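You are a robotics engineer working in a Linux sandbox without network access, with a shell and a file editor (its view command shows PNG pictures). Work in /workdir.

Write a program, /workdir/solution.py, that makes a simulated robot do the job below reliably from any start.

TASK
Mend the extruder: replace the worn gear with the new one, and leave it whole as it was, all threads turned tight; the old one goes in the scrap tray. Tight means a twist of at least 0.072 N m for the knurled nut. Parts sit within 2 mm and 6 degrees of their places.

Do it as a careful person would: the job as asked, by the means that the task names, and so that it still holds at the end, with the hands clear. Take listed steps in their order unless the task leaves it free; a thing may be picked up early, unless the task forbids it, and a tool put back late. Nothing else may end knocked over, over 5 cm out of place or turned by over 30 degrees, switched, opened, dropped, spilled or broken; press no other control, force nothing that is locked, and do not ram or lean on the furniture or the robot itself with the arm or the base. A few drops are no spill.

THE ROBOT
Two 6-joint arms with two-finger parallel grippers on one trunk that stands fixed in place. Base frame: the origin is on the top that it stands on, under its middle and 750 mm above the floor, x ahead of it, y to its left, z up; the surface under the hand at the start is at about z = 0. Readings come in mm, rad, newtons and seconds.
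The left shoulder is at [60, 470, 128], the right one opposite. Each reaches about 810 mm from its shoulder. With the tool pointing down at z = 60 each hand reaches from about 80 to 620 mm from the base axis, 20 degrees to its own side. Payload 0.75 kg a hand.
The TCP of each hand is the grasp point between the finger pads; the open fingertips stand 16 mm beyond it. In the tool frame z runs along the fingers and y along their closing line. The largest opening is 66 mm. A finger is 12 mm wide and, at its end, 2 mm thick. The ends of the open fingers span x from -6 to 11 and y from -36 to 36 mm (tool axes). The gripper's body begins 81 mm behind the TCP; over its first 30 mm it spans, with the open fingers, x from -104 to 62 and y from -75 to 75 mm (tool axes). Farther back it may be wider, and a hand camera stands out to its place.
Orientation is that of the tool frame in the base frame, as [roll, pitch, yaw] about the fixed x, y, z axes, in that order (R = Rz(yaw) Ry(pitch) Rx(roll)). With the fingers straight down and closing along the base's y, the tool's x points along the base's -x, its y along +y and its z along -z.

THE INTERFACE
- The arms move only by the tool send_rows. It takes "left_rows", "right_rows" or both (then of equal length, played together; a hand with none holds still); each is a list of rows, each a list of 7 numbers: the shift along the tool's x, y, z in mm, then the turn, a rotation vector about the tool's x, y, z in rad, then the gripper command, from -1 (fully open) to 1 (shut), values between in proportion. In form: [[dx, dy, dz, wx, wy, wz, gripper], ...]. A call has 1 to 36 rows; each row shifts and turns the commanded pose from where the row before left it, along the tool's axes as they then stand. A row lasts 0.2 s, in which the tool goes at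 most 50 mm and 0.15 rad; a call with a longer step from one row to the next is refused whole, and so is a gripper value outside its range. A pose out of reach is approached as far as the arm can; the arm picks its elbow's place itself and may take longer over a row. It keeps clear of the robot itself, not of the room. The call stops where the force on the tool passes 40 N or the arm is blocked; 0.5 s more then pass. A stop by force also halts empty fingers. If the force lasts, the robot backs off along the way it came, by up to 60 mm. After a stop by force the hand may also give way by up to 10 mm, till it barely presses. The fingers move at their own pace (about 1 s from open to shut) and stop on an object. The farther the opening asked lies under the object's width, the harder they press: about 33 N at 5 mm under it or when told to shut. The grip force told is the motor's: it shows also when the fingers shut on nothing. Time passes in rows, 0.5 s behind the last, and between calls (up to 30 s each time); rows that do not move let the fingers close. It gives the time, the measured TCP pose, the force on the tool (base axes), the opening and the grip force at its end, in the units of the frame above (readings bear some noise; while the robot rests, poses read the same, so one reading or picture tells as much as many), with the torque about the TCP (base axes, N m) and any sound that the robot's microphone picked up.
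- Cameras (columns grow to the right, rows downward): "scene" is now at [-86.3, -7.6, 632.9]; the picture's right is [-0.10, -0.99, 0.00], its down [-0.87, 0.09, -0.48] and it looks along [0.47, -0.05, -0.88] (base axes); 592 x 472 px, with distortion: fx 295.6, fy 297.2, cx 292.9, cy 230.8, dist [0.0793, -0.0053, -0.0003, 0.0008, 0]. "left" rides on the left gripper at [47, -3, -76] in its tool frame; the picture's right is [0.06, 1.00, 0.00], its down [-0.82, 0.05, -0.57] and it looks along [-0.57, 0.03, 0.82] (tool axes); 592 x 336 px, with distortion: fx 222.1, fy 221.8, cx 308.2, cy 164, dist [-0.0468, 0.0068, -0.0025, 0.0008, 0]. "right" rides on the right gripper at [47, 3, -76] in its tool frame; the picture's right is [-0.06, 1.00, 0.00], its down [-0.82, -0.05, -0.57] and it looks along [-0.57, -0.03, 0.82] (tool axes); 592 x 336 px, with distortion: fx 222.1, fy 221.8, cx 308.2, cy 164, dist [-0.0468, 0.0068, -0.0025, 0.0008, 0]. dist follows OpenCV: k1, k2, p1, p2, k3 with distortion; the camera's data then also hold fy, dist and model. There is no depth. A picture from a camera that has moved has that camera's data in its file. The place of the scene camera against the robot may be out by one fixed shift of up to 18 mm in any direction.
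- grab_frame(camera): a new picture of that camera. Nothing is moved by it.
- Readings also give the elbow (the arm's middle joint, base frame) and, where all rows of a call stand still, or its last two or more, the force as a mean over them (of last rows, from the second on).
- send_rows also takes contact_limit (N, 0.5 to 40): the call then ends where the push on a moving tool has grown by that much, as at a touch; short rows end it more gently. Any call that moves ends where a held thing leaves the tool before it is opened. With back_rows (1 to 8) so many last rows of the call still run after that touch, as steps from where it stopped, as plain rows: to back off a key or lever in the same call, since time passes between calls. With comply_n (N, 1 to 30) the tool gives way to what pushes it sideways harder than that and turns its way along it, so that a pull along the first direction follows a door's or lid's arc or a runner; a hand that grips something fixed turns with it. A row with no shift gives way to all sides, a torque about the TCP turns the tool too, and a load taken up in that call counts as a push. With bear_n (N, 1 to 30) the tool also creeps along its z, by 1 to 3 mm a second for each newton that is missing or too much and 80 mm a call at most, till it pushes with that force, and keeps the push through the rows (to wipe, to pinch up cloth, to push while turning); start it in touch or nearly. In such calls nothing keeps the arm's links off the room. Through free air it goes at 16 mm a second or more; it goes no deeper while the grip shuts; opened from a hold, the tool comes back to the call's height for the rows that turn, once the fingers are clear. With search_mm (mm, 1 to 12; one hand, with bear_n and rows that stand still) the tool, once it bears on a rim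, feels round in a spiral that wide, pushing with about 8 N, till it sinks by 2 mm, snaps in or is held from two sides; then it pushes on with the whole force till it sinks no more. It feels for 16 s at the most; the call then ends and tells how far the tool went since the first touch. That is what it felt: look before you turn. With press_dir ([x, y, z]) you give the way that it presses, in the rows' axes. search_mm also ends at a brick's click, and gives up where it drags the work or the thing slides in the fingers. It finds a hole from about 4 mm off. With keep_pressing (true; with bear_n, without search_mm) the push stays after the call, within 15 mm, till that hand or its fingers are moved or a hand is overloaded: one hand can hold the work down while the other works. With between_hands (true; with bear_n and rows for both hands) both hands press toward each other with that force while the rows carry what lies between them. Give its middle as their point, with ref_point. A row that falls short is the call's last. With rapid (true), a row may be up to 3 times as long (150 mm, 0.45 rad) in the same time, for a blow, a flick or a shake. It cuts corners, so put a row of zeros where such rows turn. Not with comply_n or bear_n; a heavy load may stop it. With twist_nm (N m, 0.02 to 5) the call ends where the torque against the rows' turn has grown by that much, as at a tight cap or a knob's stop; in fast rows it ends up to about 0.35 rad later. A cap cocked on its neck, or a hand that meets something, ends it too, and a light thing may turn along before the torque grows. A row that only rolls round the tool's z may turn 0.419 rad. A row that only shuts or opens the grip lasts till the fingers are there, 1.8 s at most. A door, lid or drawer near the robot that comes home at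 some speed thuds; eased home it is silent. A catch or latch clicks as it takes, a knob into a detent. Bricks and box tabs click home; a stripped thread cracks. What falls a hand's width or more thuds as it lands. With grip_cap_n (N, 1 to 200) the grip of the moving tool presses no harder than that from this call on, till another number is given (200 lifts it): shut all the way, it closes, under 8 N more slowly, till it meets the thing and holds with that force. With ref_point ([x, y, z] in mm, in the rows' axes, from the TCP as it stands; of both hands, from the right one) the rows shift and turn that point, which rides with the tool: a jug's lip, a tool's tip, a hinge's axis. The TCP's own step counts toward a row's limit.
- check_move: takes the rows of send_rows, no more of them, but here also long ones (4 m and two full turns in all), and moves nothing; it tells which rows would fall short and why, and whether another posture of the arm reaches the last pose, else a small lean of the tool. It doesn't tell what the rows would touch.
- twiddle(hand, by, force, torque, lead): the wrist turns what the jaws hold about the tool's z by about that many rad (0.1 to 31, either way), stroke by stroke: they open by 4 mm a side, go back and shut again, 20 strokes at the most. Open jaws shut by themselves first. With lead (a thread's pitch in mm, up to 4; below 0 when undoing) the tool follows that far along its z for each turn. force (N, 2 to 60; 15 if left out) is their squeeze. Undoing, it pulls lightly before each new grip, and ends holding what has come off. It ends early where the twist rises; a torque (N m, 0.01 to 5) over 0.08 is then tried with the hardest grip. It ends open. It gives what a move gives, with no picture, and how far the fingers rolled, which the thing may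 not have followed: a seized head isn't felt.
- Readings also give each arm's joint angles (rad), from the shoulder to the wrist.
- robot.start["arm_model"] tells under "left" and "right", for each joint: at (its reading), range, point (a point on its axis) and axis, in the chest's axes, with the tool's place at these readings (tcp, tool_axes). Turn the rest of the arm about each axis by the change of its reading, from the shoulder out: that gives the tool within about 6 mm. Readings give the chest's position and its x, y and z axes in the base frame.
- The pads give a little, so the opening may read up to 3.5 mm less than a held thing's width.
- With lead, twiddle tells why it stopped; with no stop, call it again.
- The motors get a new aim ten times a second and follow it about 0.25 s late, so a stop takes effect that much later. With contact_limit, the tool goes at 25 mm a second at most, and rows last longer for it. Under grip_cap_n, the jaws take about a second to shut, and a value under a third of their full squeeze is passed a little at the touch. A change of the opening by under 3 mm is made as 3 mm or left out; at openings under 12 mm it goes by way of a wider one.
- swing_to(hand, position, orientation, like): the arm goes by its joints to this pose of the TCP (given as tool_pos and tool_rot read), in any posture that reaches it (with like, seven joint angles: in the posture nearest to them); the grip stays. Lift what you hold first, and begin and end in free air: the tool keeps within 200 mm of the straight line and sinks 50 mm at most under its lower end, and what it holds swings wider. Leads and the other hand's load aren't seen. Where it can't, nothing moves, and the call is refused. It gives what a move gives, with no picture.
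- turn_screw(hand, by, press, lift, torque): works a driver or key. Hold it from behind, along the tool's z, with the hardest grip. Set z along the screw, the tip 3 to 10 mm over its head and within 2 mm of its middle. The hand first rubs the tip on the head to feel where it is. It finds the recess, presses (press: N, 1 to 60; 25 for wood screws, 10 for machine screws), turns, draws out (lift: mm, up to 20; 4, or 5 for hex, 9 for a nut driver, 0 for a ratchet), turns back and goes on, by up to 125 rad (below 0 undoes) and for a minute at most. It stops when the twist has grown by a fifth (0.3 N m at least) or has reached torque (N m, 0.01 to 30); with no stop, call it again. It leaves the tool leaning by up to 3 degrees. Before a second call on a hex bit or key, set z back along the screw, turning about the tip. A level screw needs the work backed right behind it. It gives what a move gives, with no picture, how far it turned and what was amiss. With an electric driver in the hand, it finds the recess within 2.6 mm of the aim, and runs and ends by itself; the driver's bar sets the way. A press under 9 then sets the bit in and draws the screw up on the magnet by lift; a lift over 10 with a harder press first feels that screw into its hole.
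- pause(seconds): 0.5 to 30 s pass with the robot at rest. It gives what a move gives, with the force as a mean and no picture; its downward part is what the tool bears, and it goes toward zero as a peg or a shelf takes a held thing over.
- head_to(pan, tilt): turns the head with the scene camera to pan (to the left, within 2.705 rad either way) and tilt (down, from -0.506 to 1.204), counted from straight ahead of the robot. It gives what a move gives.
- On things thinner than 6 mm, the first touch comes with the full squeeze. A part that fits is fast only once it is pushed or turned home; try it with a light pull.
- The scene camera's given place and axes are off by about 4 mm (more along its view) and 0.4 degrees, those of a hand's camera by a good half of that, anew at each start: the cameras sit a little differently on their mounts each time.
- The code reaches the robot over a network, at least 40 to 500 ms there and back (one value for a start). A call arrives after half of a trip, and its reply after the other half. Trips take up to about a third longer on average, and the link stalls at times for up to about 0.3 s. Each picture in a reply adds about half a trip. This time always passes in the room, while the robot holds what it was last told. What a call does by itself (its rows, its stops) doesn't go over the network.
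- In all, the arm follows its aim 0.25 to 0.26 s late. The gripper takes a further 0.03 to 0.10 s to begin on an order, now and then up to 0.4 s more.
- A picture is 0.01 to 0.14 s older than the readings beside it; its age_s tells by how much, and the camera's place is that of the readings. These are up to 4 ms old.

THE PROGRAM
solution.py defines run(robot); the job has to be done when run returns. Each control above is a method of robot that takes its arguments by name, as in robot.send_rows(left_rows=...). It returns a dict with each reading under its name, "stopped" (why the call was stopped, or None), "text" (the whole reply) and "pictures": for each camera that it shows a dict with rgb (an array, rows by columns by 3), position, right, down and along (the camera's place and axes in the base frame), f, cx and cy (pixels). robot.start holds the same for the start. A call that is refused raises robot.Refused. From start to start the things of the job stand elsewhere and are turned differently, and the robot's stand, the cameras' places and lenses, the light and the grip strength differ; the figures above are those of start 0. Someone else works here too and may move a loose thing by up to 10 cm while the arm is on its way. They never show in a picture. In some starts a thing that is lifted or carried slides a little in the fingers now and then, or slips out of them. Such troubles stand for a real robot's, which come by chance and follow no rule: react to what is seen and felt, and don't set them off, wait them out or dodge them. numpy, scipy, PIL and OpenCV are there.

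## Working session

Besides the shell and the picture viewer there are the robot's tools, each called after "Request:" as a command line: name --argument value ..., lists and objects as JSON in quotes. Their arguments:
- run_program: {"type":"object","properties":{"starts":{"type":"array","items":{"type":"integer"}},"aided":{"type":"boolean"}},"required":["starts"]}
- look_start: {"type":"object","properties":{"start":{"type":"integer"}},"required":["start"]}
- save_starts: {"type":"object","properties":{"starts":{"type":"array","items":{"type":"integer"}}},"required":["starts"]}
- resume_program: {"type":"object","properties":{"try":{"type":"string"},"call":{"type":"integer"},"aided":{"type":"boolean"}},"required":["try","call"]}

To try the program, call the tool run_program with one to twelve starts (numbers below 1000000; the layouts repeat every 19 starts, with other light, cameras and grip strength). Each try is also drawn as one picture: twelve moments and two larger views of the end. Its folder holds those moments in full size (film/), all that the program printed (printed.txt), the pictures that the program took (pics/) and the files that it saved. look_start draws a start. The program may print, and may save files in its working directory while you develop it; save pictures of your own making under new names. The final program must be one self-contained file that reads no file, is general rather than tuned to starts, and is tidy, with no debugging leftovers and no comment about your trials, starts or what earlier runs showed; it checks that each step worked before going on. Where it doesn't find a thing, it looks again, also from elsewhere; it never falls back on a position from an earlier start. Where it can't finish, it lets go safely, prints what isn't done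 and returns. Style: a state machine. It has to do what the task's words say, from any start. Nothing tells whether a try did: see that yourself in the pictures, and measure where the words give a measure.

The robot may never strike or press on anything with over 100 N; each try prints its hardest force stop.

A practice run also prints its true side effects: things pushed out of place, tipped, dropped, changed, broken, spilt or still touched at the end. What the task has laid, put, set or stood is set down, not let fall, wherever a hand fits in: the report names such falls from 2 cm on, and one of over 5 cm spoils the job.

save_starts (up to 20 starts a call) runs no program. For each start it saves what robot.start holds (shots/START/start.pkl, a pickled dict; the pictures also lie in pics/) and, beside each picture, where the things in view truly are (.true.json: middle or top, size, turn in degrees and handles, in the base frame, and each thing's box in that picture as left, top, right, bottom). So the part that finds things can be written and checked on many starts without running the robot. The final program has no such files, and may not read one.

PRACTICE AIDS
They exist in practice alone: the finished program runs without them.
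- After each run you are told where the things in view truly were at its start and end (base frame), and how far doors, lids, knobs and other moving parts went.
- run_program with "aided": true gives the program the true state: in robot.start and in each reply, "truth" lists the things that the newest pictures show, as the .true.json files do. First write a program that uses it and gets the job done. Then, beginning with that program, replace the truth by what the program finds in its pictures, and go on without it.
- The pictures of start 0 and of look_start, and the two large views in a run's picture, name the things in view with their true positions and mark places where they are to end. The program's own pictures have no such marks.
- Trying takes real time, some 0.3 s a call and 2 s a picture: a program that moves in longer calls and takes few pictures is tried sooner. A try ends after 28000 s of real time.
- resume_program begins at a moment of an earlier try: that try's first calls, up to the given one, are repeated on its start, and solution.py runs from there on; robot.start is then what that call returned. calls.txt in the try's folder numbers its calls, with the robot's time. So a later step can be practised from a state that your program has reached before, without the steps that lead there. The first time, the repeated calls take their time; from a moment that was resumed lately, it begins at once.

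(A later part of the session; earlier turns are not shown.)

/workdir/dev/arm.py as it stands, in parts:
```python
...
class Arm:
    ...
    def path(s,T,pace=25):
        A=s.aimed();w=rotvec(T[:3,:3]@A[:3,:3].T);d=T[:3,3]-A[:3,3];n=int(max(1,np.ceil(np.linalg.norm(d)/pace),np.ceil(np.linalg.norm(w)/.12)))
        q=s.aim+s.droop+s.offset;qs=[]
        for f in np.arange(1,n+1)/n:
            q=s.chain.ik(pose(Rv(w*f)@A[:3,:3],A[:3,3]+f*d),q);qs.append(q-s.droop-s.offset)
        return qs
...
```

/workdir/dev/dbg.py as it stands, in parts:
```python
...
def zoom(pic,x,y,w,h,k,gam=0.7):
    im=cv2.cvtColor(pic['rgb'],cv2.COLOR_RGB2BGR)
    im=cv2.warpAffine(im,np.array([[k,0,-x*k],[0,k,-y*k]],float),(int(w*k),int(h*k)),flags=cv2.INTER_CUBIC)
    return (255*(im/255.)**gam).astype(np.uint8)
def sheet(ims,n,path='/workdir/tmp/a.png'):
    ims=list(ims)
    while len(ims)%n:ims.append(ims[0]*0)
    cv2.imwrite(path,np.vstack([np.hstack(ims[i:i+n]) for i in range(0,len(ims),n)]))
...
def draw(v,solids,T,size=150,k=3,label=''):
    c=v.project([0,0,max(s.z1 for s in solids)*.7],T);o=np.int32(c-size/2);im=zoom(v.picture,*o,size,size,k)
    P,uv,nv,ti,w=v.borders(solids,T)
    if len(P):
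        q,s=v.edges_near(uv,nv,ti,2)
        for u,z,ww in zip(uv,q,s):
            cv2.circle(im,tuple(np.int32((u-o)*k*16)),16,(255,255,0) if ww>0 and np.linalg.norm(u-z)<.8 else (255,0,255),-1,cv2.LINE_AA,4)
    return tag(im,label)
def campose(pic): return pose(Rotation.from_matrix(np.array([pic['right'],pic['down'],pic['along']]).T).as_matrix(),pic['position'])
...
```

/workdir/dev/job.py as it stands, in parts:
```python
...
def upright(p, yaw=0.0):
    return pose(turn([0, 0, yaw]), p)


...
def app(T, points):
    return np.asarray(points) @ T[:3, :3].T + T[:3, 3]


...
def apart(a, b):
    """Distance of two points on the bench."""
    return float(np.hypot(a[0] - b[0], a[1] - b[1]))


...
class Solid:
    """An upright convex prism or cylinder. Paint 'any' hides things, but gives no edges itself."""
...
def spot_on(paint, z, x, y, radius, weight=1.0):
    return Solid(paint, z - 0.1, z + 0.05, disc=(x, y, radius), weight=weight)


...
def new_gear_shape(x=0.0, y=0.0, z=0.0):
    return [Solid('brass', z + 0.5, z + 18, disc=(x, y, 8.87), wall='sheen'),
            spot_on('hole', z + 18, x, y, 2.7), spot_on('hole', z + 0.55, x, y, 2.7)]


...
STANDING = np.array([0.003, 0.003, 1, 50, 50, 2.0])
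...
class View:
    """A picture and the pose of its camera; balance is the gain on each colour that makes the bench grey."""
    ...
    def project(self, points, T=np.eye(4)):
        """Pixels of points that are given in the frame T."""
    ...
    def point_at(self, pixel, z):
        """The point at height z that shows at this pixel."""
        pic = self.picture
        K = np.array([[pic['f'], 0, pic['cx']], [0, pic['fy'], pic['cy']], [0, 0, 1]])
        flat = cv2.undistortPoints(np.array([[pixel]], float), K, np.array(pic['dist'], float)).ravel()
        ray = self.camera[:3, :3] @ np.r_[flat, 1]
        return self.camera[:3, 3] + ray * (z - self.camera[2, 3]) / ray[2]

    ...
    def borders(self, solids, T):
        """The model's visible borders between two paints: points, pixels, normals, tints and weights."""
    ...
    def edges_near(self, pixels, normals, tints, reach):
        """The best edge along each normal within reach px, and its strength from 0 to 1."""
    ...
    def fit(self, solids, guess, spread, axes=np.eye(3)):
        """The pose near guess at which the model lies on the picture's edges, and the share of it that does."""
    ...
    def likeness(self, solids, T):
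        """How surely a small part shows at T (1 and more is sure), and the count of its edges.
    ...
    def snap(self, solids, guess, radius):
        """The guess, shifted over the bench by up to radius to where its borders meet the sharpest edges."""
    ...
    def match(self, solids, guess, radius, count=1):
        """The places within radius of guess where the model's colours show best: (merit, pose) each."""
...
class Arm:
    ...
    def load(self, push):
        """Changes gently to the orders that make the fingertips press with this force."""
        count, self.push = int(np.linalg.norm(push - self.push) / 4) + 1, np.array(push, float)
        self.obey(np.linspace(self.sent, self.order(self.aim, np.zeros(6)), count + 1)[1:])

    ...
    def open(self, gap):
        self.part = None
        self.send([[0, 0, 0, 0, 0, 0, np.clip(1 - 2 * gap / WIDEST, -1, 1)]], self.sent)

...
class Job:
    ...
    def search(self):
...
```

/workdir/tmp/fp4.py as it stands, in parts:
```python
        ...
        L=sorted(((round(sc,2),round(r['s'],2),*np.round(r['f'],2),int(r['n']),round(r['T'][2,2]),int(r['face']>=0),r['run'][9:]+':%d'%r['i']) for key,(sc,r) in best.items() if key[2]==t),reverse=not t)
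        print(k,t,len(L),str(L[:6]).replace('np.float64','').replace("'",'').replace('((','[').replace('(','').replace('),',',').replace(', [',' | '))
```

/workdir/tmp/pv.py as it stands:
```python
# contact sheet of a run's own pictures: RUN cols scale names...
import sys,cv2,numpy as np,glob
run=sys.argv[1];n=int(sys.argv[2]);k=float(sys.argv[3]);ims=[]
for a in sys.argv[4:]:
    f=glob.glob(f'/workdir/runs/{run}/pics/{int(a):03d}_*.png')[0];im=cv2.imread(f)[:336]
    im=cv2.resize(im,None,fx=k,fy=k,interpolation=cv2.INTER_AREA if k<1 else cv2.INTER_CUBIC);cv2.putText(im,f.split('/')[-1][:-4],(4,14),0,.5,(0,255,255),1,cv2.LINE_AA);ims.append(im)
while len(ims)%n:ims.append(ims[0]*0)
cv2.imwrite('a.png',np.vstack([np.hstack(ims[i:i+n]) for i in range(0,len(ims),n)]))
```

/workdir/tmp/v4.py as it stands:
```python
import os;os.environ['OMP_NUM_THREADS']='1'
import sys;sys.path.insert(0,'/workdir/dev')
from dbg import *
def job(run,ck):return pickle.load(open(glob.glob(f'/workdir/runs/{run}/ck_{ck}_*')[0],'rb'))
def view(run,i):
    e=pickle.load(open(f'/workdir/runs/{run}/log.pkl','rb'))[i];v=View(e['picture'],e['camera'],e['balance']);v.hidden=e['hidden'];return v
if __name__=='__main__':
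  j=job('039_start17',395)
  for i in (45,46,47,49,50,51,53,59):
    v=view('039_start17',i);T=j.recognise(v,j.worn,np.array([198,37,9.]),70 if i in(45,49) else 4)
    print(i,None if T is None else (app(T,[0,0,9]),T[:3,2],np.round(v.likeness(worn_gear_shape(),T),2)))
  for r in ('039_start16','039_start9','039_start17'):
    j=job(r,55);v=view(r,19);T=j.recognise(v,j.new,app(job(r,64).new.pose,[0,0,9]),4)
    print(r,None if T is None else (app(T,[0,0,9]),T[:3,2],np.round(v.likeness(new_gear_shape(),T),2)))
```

View /workdir/tmp/a.png

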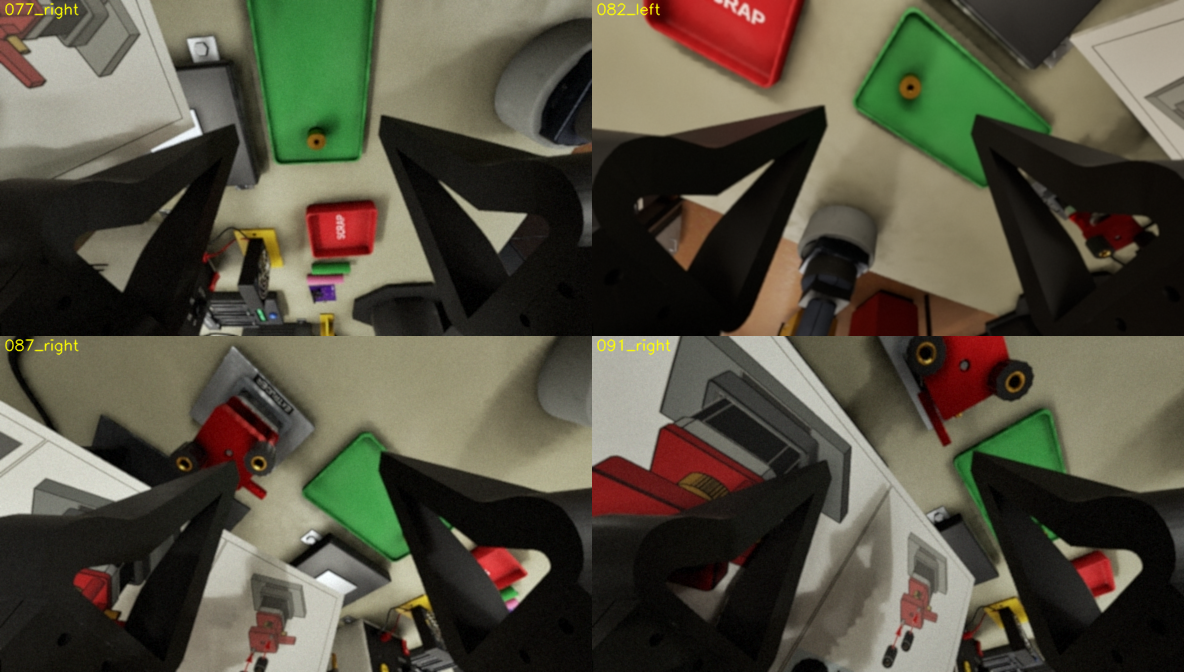

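```bash
cd /workdir/tmp; cat > pj.py <<'E'
from v4 import *
def pic(run,n):
    f=glob.glob(f'/workdir/runs/{run}/pics/{n:03d}_*.png')[0];J=json.load(open(f[:-4]+'.json'))
    J['rgb']=cv2.cvtColor(cv2.imread(f),cv2.COLOR_BGR2RGB);return J
def pview(run,n):
    p=pic(run,n);return View(p,campose(p))
E
python - <<'E'
from pj import *
print({k:v for k,v in pic('046_start110',77).items() if k!='rgb'})
ims=[]
for n in (77,82,218):
    v=pview('046_start110',n);S=new_gear_shape()
    for merit,T in v.match(S[:1],upright([223,41,0]),100,1):
        p=v.point_at(v.project(app(T,[0,0,9])),13);g=upright(p-[0,0,9])
        T=v.fit(S,v.snap(S,g,13),STANDING)[0]
        _, pixels, normals, tints, weights = v.borders(S, T);seen,st=v.edges_near(pixels,normals,tints,2)
        c=np.int32(v.project([0,0,18],T));print(n,round(merit,2),T[:3,3],np.round(v.likeness(S,T),2),'near',np.mean(np.linalg.norm(seen-pixels,axis=1)<.8).round(2),'str',(st**2).mean().round(2),v.rgb[c[1],c[0]+6],v.like['brass'][c[1],c[0]+6],v.balance)
        ims+=[draw(v,S,T,50,6),cv2.cvtColor(cv2.resize(np.uint8(255*v.like['brass'][c[1]-25:c[1]+25,c[0]-25:c[0]+25]),(300,300)),cv2.COLOR_GRAY2BGR)]
sheet(ims,4)
E
```

```text
{'position': [218.5, -58.6, 210.4], 'right': [-0.9959, 0.0906, -0.0036], 'down': [0.0706, 0.7998, 0.5961], 'along': [0.0569, 0.5933, -0.803], 'f': 222.1, 'cx': 308.2, 'cy': 164.0, 'fy': 221.8, 'dist': [-0.0468, 0.0068, -0.0025, 0.0008, 0], 'model': 'radial', 'age_s': 0.116}
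77 0.54 [221.65  54.71   3.69] [ 0.73 98.  ] near 0.58 str 0.8 [104.24  74.    15.7 ] 1.0 [0.97 1.   1.21]
82 0.75 [222.4   47.46   3.96] [ 0.78 90.  ] near 0.72 str 0.6 [107.55  75.    21.88] 1.0 [0.94 1.   1.29]
218 0.57 [221.68  54.91   3.62] [ 0.82 99.  ] near 0.61 str 0.87 [114.81  82.    19.47] 1.0 [0.98 1.   1.22]
```

View /workdir/tmp/a.png

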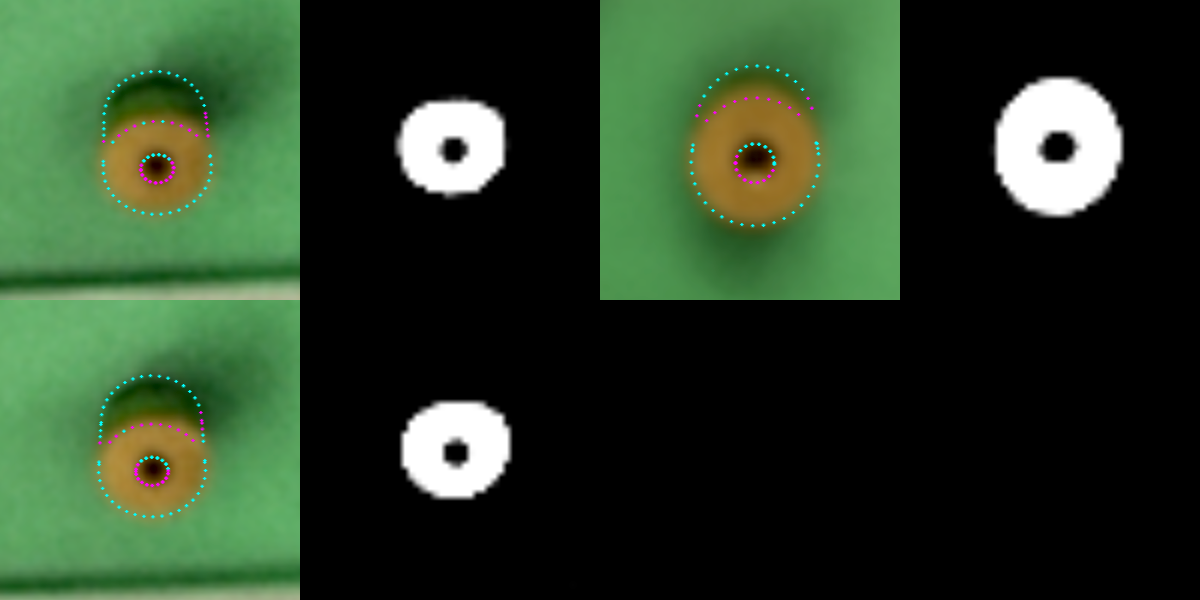

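```bash
cd /workdir/tmp; for d in ../runs/04[34]_*; do grep -m2 "recognise.*new gear" $d/say.txt | sed -E 's/.*new gear //; s/np.float64//g; s/array//g' | awk '{print $NF}' | tr '\n' ' '; done; echo; ls ../runs/046_start101/pics/*.png | xargs -n1 basename | sort -n | awk -F_ '$1>380 && $1<620' | tr '\n' ' '; ls ../runs/046_start101/film
```

```text
None [(1.25)]) [(1.22)]) [(0.93)]) None None [(1.18)]) [(1.14)]) [(1.07)]) [(1.11)]) [(0.81)]) [(0.97)]) [(1.32)]) [(1.15)]) [(0.95)]) None None None [(1.3)]) [(1.13)]) [(1.16)]) [(1.11)]) [(1.26)]) [(1.13)]) [(1.18)]) None None [(1.27)]) None [(1.18)]) [(1.29)]) [(1.28)]) [(1.21)]) None [(1.07)]) None [(1.18)]) [(1.16)]) [(1.14)]) None [(0.94)]) [(1.06)]) [(1.17)]) [(0.96)]) [(0.82)]) None 
383_left.png 412_right.png 443_right.png 458_left.png 461_left.png 476_left.png 479_left.png 497_right.png 522_right.png 524_scene.png 527_right.png 545_scene.png 548_right.png 551_right.png 554_right.png 557_right.png 562_right.png 577_right.png 582_right.png 616_right.png 00_0s.png
01_42s.png
02_83s.png
03_150s.png
04_237s.png
05_344s.png
06_495s.png
07_583s.png
08_720s.png
09_889s.png
10_1094s.png
11_1337s.png
```

View /workdir/runs/046_start101/film.png

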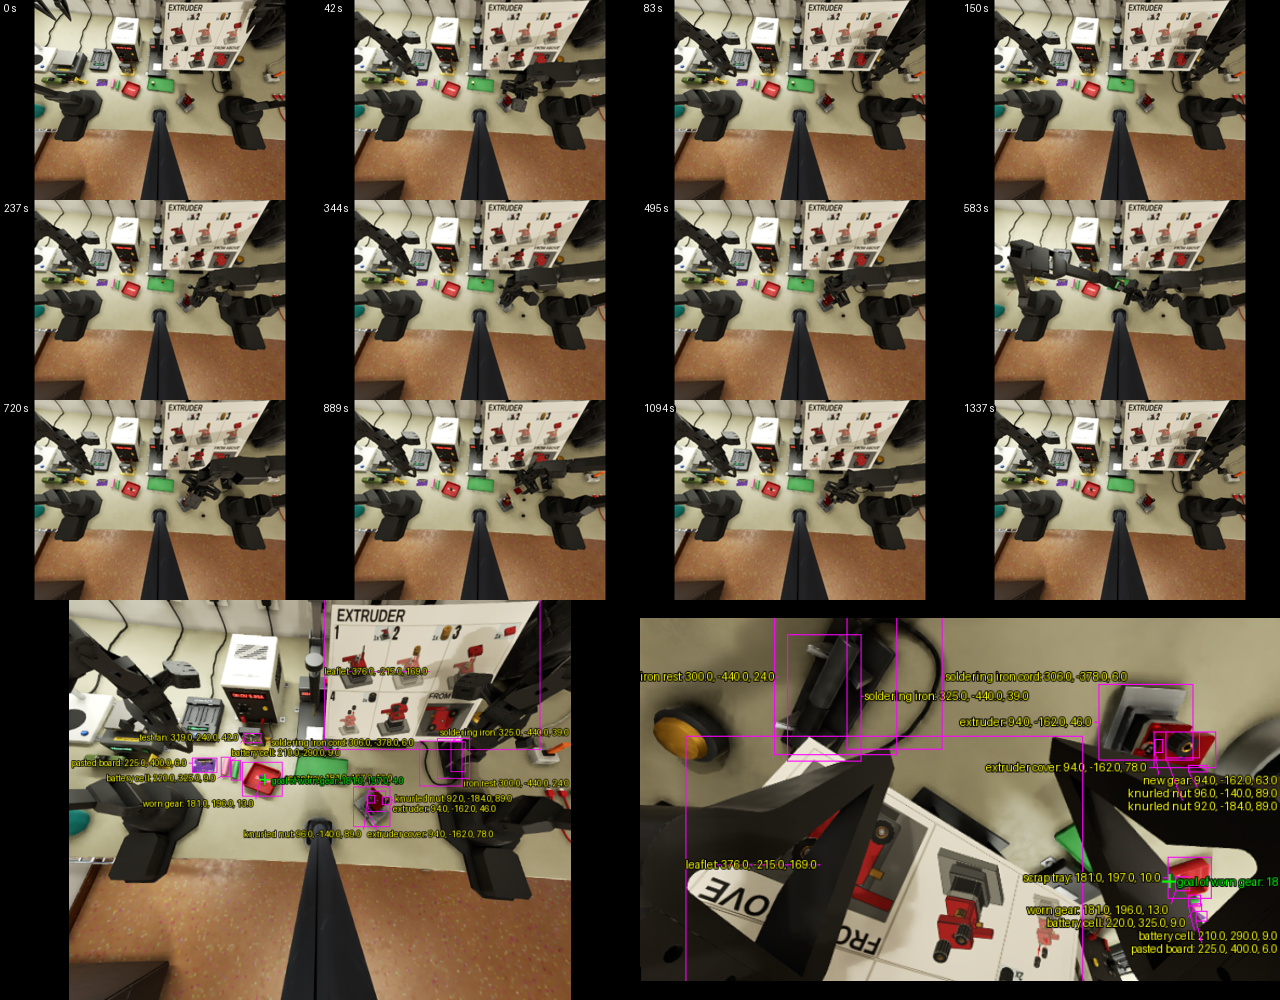

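```bash
cd /workdir/tmp; python pv.py 046_start101 3 0.7 497 522 527 548 557 562; sed -n 495,530p ../runs/046_start101/calls.txt | tr '\n' ';'; python - <<'E'
from pj import *
for n in (497,522,527,548,562):
    p=pic('046_start101',n);print(n,p['position'],p['along'])
E
```

```text
495 756.1 s send_rows;496 760.6 s send_rows;497 760.7 s grab_frame;498 764.4 s send_rows;499 765.5 s pause;500 765.7 s grab_frame;501 768.5 s send_rows;502 769.6 s pause;503 769.7 s grab_frame;504 774.5 s send_rows;505 775.6 s pause;506 775.7 s grab_frame;507 782.3 s send_rows;508 783.4 s pause;509 783.5 s grab_frame;510 786.5 s send_rows;511 794.4 s send_rows;512 796.1 s send_rows;513 797.3 s pause;514 797.4 s grab_frame;515 798.6 s send_rows;516 799.5 s send_rows;517 801.3 s send_rows;518 802.5 s send_rows;519 804.5 s send_rows;520 805.8 s send_rows;521 807.0 s send_rows;522 808.0 s send_rows;523 809.0 s send_rows;524 810.1 s send_rows;525 811.1 s send_rows;526 815.5 s send_rows;527 816.6 s pause;528 816.7 s grab_frame;529 819.0 s send_rows;530 820.2 s send_rows;497 [206.1, -86.2, 141.6] [0.2914, 0.4729, -0.8315]
522 [137.2, -188.7, 239.5] [-0.4934, 0.3155, -0.8106]
527 [147.5, 1.0, 138.1] [0.0659, 0.0163, -0.9977]
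548 [98.4, -4.5, 216.6] [0.5523, -0.0431, -0.8325]
562 [96.0, -3.0, 137.9] [0.552, -0.0532, -0.8321]
```

View /workdir/tmp/a.png

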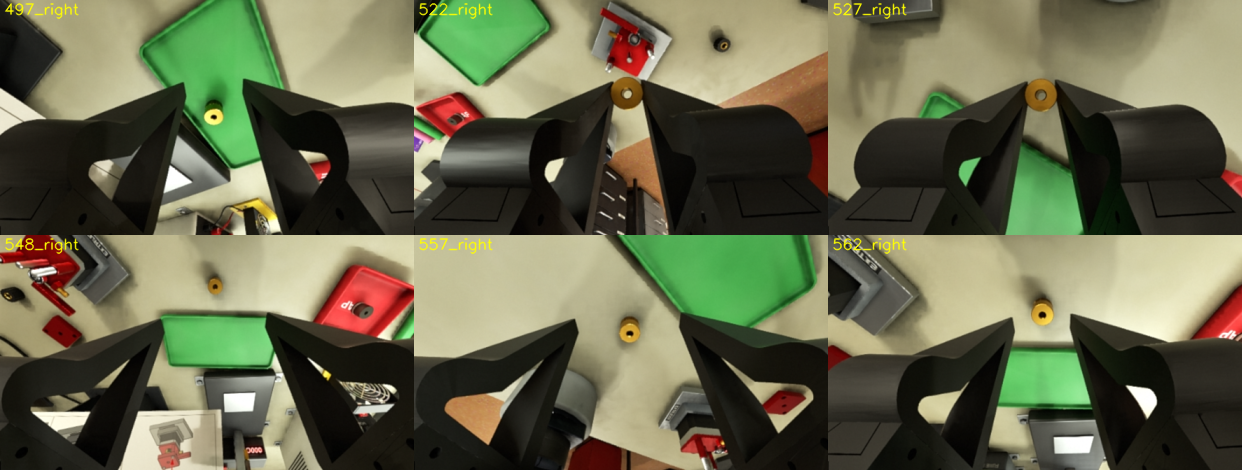

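```bash
cd /workdir/tmp; cat > proof.py <<'E'
# per try: the new gear on its shaft before pressing, the last look at the nuts, the last look into the tray
from pj import *
import re
ims=[]
for d in sorted(glob.glob(f'/workdir/runs/{sys.argv[1]}_*'),key=lambda d:int(d.split('start')[1])):
    run=d.split('/')[-1];N=sorted((int(re.match(r'\d+',os.path.basename(f))[0]),f) for f in glob.glob(d+'/pics/*.png'))
    R=[n for n,f in N if f.endswith('right.png')];L=[n for n,f in N if f.endswith('left.png')]
    last=pic(run,R[-1]);P=np.array(last['position'])+np.array(last['along'])*130
    def crop(n,c,size=170):
        p=pic(run,n);return tag(zoom(p,*(np.array(c)-size/2),size,size,140.5/size,0.85)[:140,:140].copy(),'')
    best=None
    for n in R:
        if n<0.5*R[-1] or n>0.85*R[-1]:continue
        p=pic(run,n)
        if not 175<p['position'][2]<215:continue
        v=View(p,campose(p));m=cv2.erode(np.uint8(v.like['brass']>.5),np.ones((3,3)));red=cv2.blur(v.like['red'],(61,61))
        k,lab,st,cen=cv2.connectedComponentsWithStats(m)
        for i in range(1,k):
            if 250<st[i,4]<1400 and red[int(cen[i][1]),int(cen[i][0])]>.2 and 100<cen[i][0]<500 and cen[i][1]<150:best=(n,cen[i])
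    a=crop(*best,130) if best else np.zeros((140,140,3),np.uint8)
    ims+=[tag(a,run[9:]),crop(R[-1],(305,95),190),crop(L[-1],(305,110),200)]
sheet(ims,9)
E
python proof.py 046
```

```text
(no output)
```

View /workdir/tmp/a.png

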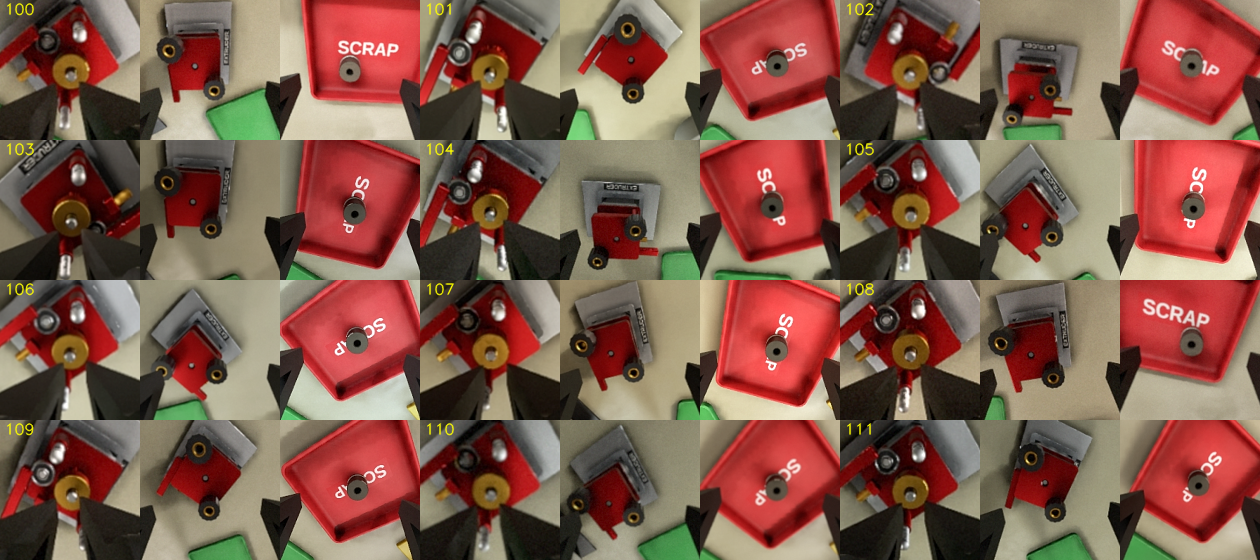

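```bash
cd /workdir/tmp; ls ../runs/046_start100/pics/*.png | xargs -n1 basename | sort -n | awk -F_ '$1>330 && $1<520' | tr '\n' ' '; python - <<'E'
import pickle,glob,numpy as np,re
# nut angle (relative to the extruder) through the tightening strokes
for d in sorted(glob.glob('/workdir/runs/043_*'))[:12]+['/workdir/runs/045_start85']:
    C=pickle.load(open(d+'/calls.pkl','rb'));out=[];last=None;cap=None
    for c in C:
        k,r=c[2],c[3]
        if 'grip_cap_n' in k:cap=k['grip_cap_n']
        T=r.get('truth') or [];e=[x for x in T if x['name']=='extruder'];n=[x for x in T if x['name']=='knurled nut']
        if e and n and 'right_tool_pos' in r:
            nut=min(n,key=lambda x:np.hypot(*(np.array(x['centre'][:2])-r['right_tool_pos'][:2])));a=nut['yaw']-e[0]['yaw']
            if 'twist_nm' in k and cap==200 and last is not None:out.append(f"{int((a-last+180)%360-180)}({r['right_finger_force']:.0f}N,M{r['right_moment'][2]})")
            last=a
    print(d.split('/')[-1],' '.join(out))
E
```

```text
341_right.png 356_right.png 358_scene.png 363_left.png 383_right.png 417_right.png 434_left.png 438_left.png 448_right.png 452_scene.png 455_right.png 458_right.png 460_scene.png 464_right.png 476_right.png 493_left.png 496_left.png 511_left.png 514_left.png 043_start65 -45(33N,M-0.18) -3(34N,M-0.18) -17(33N,M-0.14) -2(32N,M-0.19)
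043_start66 1(33N,M-0.21) -1(32N,M-0.19) -11(33N,M-0.17) 1(33N,M-0.21)
043_start67 -17(31N,M-0.2) -9(31N,M-0.19) -7(31N,M-0.17) -2(30N,M-0.17)
043_start68 1(33N,M-0.17) 0(33N,M-0.2) 2(33N,M-0.16) -1(33N,M-0.19)
043_start69 2(33N,M-0.2) 2(33N,M-0.19) 2(33N,M-0.19) 1(33N,M-0.16)
043_start70 -40(33N,M-0.13) -2(32N,M-0.16) 0(33N,M-0.18) 1(33N,M-0.18)
043_start71 -34(33N,M-0.08) -4(33N,M-0.19) -15(34N,M-0.22) -1(33N,M-0.17)
043_start72 -9(33N,M-0.2) -2(33N,M-0.19) 0(33N,M-0.26) 1(33N,M-0.23)
043_start73 -8(33N,M-0.19) 2(34N,M-0.2) -4(33N,M-0.19) -1(33N,M-0.19)
043_start74 -34(33N,M-0.13) -11(33N,M-0.17) -30(33N,M-0.19) 3(33N,M-0.22)
043_start75 -54(33N,M-0.17) -5(33N,M-0.17) -10(33N,M-0.17) -5(33N,M-0.14)
043_start76 -2(33N,M-0.18) -1(33N,M-0.22) -13(33N,M-0.2) 0(33N,M-0.23)
045_start85 -23(34N,M-0.09) -1(33N,M-0.17)
```

```bash
cd /workdir/tmp; python pv.py 046_start100 3 0.7 417 434 438 448 455 464
```

```text
(no output)
```

View /workdir/tmp/a.png

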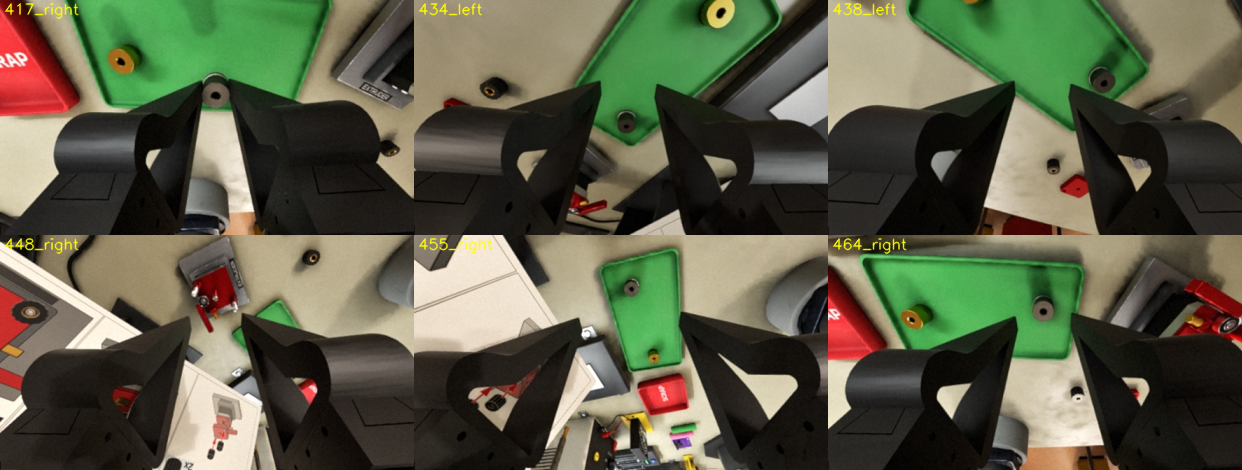

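```bash
cd /workdir/tmp; cat ../runs/04[345]_*/say.txt | grep -o "HEARD.*" | sort | uniq -c; cat > ng.py <<'E'
from v4 import *
import re
from multiprocessing import Pool
def one(d):
    run=d.split('/')[-1];L=pickle.load(open(d+'/log.pkl','rb'));out=[];C=pickle.load(open(d+'/calls.pkl','rb'))
    t=next(x for c in C for x in c[3].get('truth') or [] if x['name']=='new gear')['centre'];S=new_gear_shape()
    lines=[]
    for l in open(d+'/say.txt'):
        if 'STATE take_off' in l:break
        m=re.search(r"recognise \['v(\S+?)'\] new gear (None)?",l)
        if m:lines.append((m[1],bool(m[2])))
    for i,miss in lines:
        if i=='-':out.append('nolead');continue
        e=L[int(i)];v=View(e['picture'],e['camera'],e['balance']);v.hidden=e['hidden']
        fits=[(v.likeness(S,f[3])[0],apart(f[3][:3,3],t)) for f in e['fits']]
        good=[a for a,b in fits if b<16];bad=[a for a,b in fits if b>=16]
        out.append(f"{'X' if miss else ''}z{e['camera'][2,3]:.0f}:{max(good,default=-1):.2f}/{max(bad,default=-1):.2f}")
    return run+' '+' '.join(out)
with Pool(4) as P:print('\n'.join(P.map(one,sorted(glob.glob('/workdir/runs/04[34]_*')))))
E
python ng.py
```

```text
     23 HEARD pop
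     23 HEARD snap
      8 HEARD thud
043_start65 Xz211:-1.00/0.58 z210:1.25/-1.00 z137:1.22/-1.00
043_start66 z211:1.22/-1.00 z134:0.93/-1.00
043_start67 Xz214:-1.00/0.24 Xz213:-1.00/0.52 z211:1.02/-1.00 z135:1.18/-1.00
043_start68 z209:1.18/-1.00 z133:1.15/-1.00
043_start69 z206:1.07/-1.00 z130:1.11/-1.00
043_start70 z209:0.81/-1.00 z132:0.97/-1.00
043_start71 z209:1.33/-1.00 z133:1.15/-1.00
043_start72 z208:0.96/-1.00 Xz134:0.74/-1.00
043_start73 Xz213:-1.00/0.52 Xz212:-1.00/0.25 Xz210:-1.00/0.27 Xz210:-1.00/0.47 Xz212:-1.00/0.53 Xz212:-1.00/0.41 Xz211:-1.00/0.59 Xz211:-1.00/0.13 Xz214:-1.00/0.12 Xz211:-1.00/0.01 Xz213:-1.00/0.01 nolead nolead Xz212:-1.00/0.10 Xz213:-1.00/0.07 Xz211:-1.00/0.08 Xz213:-1.00/0.18 nolead nolead Xz210:-1.00/0.01 Xz212:-1.00/0.01 Xz209:-1.00/0.10 Xz210:-1.00/0.07 z209:1.09/-1.00 z135:1.01/-1.00
043_start74 z206:1.30/-1.00 z128:1.17/-1.00
043_start75 z211:1.16/-1.00 z135:1.11/-1.00
043_start76 z211:1.26/-1.00 z134:1.16/-1.00
044_start77 z207:1.18/0.01 Xz134:-1.00/0.01 Xz209:-1.00/0.67 z208:-1.00/1.17 z132:-1.00/1.03
044_start78 Xz211:0.76/0.01 z214:1.27/-1.00 Xz140:0.01/-1.00 z213:-1.00/0.93 z135:-1.00/0.90
044_start80 Xz215:0.76/0.04 z209:1.18/-1.00 z133:0.86/-1.00
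044_start81 z212:1.32/0.02 z135:1.28/-1.00
044_start82 z209:1.21/0.02 Xz130:0.12/-1.00 z206:1.15/-1.00 z130:1.07/-1.00
044_start83 z211:1.07/0.00 Xz137:0.73/-1.00
044_start84 z212:1.20/-0.05 z139:1.16/-1.00
044_start85 z214:1.18/0.01 Xz138:-1.00/0.06 z215:-1.00/0.98 z138:-1.00/1.25
044_start86 z206:0.95/0.01 z131:1.06/-1.00
044_start87 z213:1.17/0.01 z136:0.96/-1.00
044_start88 z208:0.83/0.01 Xz137:0.07/-1.00 z213:0.86/-1.00 z133:1.01/-1.00
```

```bash
cd /workdir/tmp; for s in 77 78 82 85 88; do echo == $s; awk '/STATE take_off/{exit} /STATE search|recognise|places|offsets/' ../runs/044_start$s/say.txt | sed -E "s/np.float64//g; s/array//g; s/ +/ /g; s/STATE search.*\('new gear', (\[[^]]*\]).*/search truth \1/" | cut -c1-170; done
```

```text
== 77
[30 45s] offsets [ 1.27 0.16 -0.2 -2.57 1.3 -0.15] eye [ 43.36 1.01 -74.87] T [ 195.36 -206.55 -0.01] -52.6
[56 83s] offsets [-0.25 0.16 -0.71 -0.8 -0.59 -0.54] eye [ 48.74 -3.54 -74.71] T [220.08 174.29 -0. ] 104.9
[56 83s] search truth [211.0, 49.0, 13.0]
[60 88s] places [[215, -5], [284, 239], [207, 52], [190, -250], [190, -150], [290, -250], [290, -150], [90, -250], [90, -150], [190, -350], [190, -50], [290, -350]]
[63 93s] recognise ['v18'] new gear (([203.74, 48.9 , 12.73]), ([ 0., -0., 1.]), [(1.18)])
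[67 102s] recognise ['v19'] new gear None
[73 114s] recognise ['v19', 'v20', 'v21'] new gear None
[73 114s] search truth [225.0, -41.0, 13.0]
[77 124s] places [[213, 51], [225, -39], [203, 48], [197, -135], [126, -190], [264, -222], [193, -277], [225, -37], [284, 239], [209, -39], [213, 51], [225, -39]]
[80 129s] recognise ['v22'] new gear None
[84 137s] recognise ['v23'] new gear (([217.73, -40.64, 12.91]), ([-0., 0., 1.]), [(1.16)])
[87 142s] recognise ['v24'] new gear (([218.36, -40.47, 13.36]), ([0., 0., 1.]), [(1.03)])
== 78
[30 43s] offsets [-0.36 -0.28 -0.01 1.02 -2.3 2.41] eye [ 47.15 3.51 -77.05] T [ 186.17 -189.37 -0.01] -139.9
[56 79s] offsets [ 0.57 0.35 0.14 -3.31 -0.61 1.35] eye [ 46.74 -3.49 -79.44] T [211.7 170.06 0. ] 92.3
[56 79s] search truth [188.0, 47.0, 13.0]
[60 83s] places [[201, -9], [202, 47], [186, 45], [190, -150], [190, -250], [90, -150], [290, -150], [90, -250], [290, -250], [190, -50], [190, -350], [90, -50]]
[63 88s] recognise ['v18'] new gear None
[67 96s] recognise ['v19'] new gear (([193.78, 48.61, 12.8 ]), ([-0., 0., 1.]), [(1.27)])
[70 99s] recognise ['v20'] new gear None
[76 111s] recognise ['v20', 'v21', 'v22'] new gear None
[76 111s] search truth [211.0, -4.0, 13.0]
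[80 120s] places [[201, 48], [216, -3], [193, 48], [199, -119], [257, -188], [115, -190], [173, -259], [225, -2], [208, -3], [201, 48], [216, -3], [190, 50]]
[83 124s] recognise ['v23'] new gear (([217.77, -2.54, 13.24]), ([ 0., -0., 1.]), [(0.91)])
[87 133s] recognise ['v24'] new gear (([219.18, -3.48, 13.12]), ([ 0., -0., 1.]), [(0.9)])
== 82
[30 44s] offsets [ 0.1 0.42 -0.4 -1.61 -1.25 1. ] eye [ 46.72 3.87 -74.04] T [ 101.58 -158.13 0. ] -140.0
[56 78s] offsets [ 0.51 -0.07 -0.14 2.53 -1.15 1.54] eye [ 43.16 -4.26 -70.94] T [177.34 188.65 0. ] 70.6
[56 78s] search truth [234.0, 55.0, 13.0]
[60 84s] places [[240, 0], [252, 61], [237, 58], [90, -150], [190, -150], [90, -250], [90, -50], [-10, -150], [190, -250], [190, -50], [-10, -250], [-10, -50]]
[63 90s] recognise ['v18'] new gear (([242.96, 54.75, 12.61]), ([ 0., -0., 1.]), [(1.21)])
[67 102s] recognise ['v19'] new gear None
[73 117s] recognise ['v19', 'v20', 'v21'] new gear None
[73 117s] search truth [234.0, 55.0, 13.0]
[77 125s] places [[242, 54], [114, -88], [172, -157], [30, -159], [88, -227], [252, 58], [236, 55], [290, 50], [190, 50], [290, 150], [190, 150], [290, -50]]
[80 132s] recognise ['v22'] new gear (([226.61, 46.21, 12.8 ]), ([0., 0., 1.]), [(1.14)])
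[83 135s] recognise ['v23'] new gear (([227.15, 47.17, 12.25]), ([0., 0., 1.]), [(1.06)])
== 85
[27 47s] offsets [-0.42 0.33 -0.19 2.03 1.02 -1.22] eye [ 47.91 2.9 -77.83] T [ 78.77 -137.4 -0.01] -94.4
[53 91s] offsets [ 0.85 0.42 -0.54 -0.4 0.14 0.1 ] eye [ 50.09 -2.87 -79.98] T [218.07 169.01 -0.01] 111.3
[53 91s] search truth [202.0, 48.0, 13.0]
[57 96s] places [[197, -5], [204, 54], [90, -150], [90, -50], [-10, -150], [190, -150], [90, -250], [-10, -50], [190, -50], [-10, -250], [190, -250], [90, 50]]
[60 102s] recognise ['v17'] new gear (([197. , 49.17, 12.7 ]), ([ 0., -0., 1.]), [(1.14)])
[64 112s] recognise ['v18'] new gear None
[70 126s] recognise ['v18', 'v19', 'v20'] new gear None
[70 126s] search truth [178.0, -20.0, 13.0]
[74 135s] places [[207, 54], [177, -15], [197, 49], [127, -86], [38, -79], [119, -195], [29, -188], [175, -15], [189, -16], [207, 54], [177, -15], [190, 50]]
[77 141s] recognise ['v21'] new gear (([172.97, -23.34, 12.82]), ([0., 0., 1.]), [(0.98)])
[81 150s] recognise ['v22'] new gear (([172.59, -17.4 , 12.48]), ([-0., -0., 1.]), [(1.25)])
== 88
[30 41s] offsets [ 1.83 0.1 0.03 -5.18 1.37 -0.8 ] eye [ 45.82 -0.56 -76.52] T [ 206.16 -249.34 0. ] -100.8
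[56 73s] offsets [ 0.1 0.28 -0.36 -0.67 -1.42 -1.41] eye [ 49.24 -2.73 -78.9 ] T [210.55 188.16 0.02] 120.9
[56 73s] search truth [227.0, 34.0, 13.0]
[60 78s] places [[192, -15], [284, 228], [284, 276], [283, 256], [222, 36], [283, 212], [279, 242], [190, -250], [290, -250], [190, -150], [190, -350], [90, -250]]
[63 83s] recognise ['v18'] new gear (([218.76, 29.71, 12.77]), ([ 0., -0., 1.]), [(0.82)])
[67 92s] recognise ['v19'] new gear None
[74 110s] recognise ['v19', 'v20', 'v21'] new gear None
[74 110s] search truth [227.0, 34.0, 13.0]
[78 117s] places [[218, 29], [172, -186], [260, -203], [151, -294], [240, -311], [284, 226], [284, 276], [283, 256], [282, 240], [229, 32], [213, 36], [280, 211]]
[81 121s] recognise ['v22'] new gear (([232.82, 30.64, 12.8 ]), ([-0., 0., 1.]), [(0.86)])
[84 127s] recognise ['v23'] new gear (([232.12, 30.46, 12.8 ]), ([0., 0., 1.]), [(1.01)])
```

```bash
cd /workdir/tmp; cat > ng2.py <<'E'
from pj import *
from multiprocessing import Pool
def shape(hw,hr,r,z0):
    return [Solid('brass', z0, 18, disc=(0, 0, r), wall='sheen'),spot_on('hole', 18, 0, 0, hr,hw), spot_on('hole', z0+.05, 0, 0, hr,hw)]
V=[(1,2.7,8.87,.5),(.3,2.7,8.87,.5),(1,2.4,8.87,.5),(.3,2.4,8.87,.5),(.3,2.4,8.7,1.5),(.3,2.4,9.0,.5)]
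def one(d):
    L=pickle.load(open(d+'/log.pkl','rb'));out=[]
    for e in L:
        F=[f for f in e['fits'] if f[0][0].paint=='brass' and len(f[0])==3 and f[2][5]==2.0 and f[3][2,2]>.99 and f[3][2,3]<8]
        t=[x for x in e['truth'] or [] if x['name']=='new gear']
        if not F:continue
        v=View(e['picture'],e['camera'],e['balance']);v.hidden=e['hidden']
        f=max(F,key=lambda f:v.likeness(f[0],f[3])[0])
        true=bool(t) and apart(t[0]['centre'],f[3][:3,3])<18 and t[0]['tilt']<5
        if t and t[0]['tilt']>5:continue
        out.append([true]+[v.likeness(shape(*a),v.fit(shape(*a),f[3],STANDING)[0])[0] for a in V])
    return out
with Pool(4) as P:A=np.array(sum(P.map(one,sorted(glob.glob('/workdir/runs/04[1234]_*'))),[]),float)
for k,a in enumerate(V):
    t,f=A[A[:,0]>0,k+1],A[A[:,0]==0,k+1];x=[]
    for n in (77,82,218):
        v=pview('046_start110',n);S=shape(*a);T=v.match(S[:1],upright([223,41,0]),100,1)[0][1]
        p=v.point_at(v.project(app(T,[0,0,9])),13);x.append(v.likeness(S,v.fit(S,v.snap(S,upright(p-[0,0,9]),13),STANDING)[0])[0])
    print(a,len(t),np.percentile(t,[3,6,10,25,50]),len(f),np.percentile(f,[50,90,97,100]),np.round(x,2))
E
python ng2.py 2>&1 | tail
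```

```text
(1, 2.7, 8.87, 0.5) 228 [0.66 0.74 0.81 0.96 1.11] 148 [0.37 0.65 0.72 1.01] [0.73 0.78 0.82]
(0.3, 2.7, 8.87, 0.5) 228 [0.7  0.8  0.87 0.98 1.1 ] 148 [0.32 0.52 0.72 1.13] [0.82 0.81 0.89]
(1, 2.4, 8.87, 0.5) 228 [0.68 0.81 0.89 1.03 1.14] 148 [0.38 0.62 0.75 1.21] [0.78 0.84 0.9 ]
(0.3, 2.4, 8.87, 0.5) 228 [0.72 0.8  0.84 1.01 1.11] 148 [0.32 0.54 0.72 1.21] [0.85 0.87 0.92]
(0.3, 2.4, 8.7, 1.5) 228 [0.67 0.75 0.81 0.94 1.06] 148 [0.33 0.52 0.76 1.21] [0.85 0.86 0.97]
(0.3, 2.4, 9.0, 0.5) 228 [0.72 0.82 0.94 1.03 1.14] 148 [0.32 0.51 0.77 1.21] [0.85 0.87 0.92]
```

```bash
cd /workdir; ls; cmp solution.py tmp/solution_046.py && echo same; wc -l solution.py src/*
```

```text
dev
pics
runs
shots
solution.py
src
start0
tmp
same
  2040 solution.py
    89 src/a_head.py
   138 src/b_shapes.py
   295 src/c_view.py
   455 src/d_arm.py
  1063 src/e_job.py
  4080 total
```

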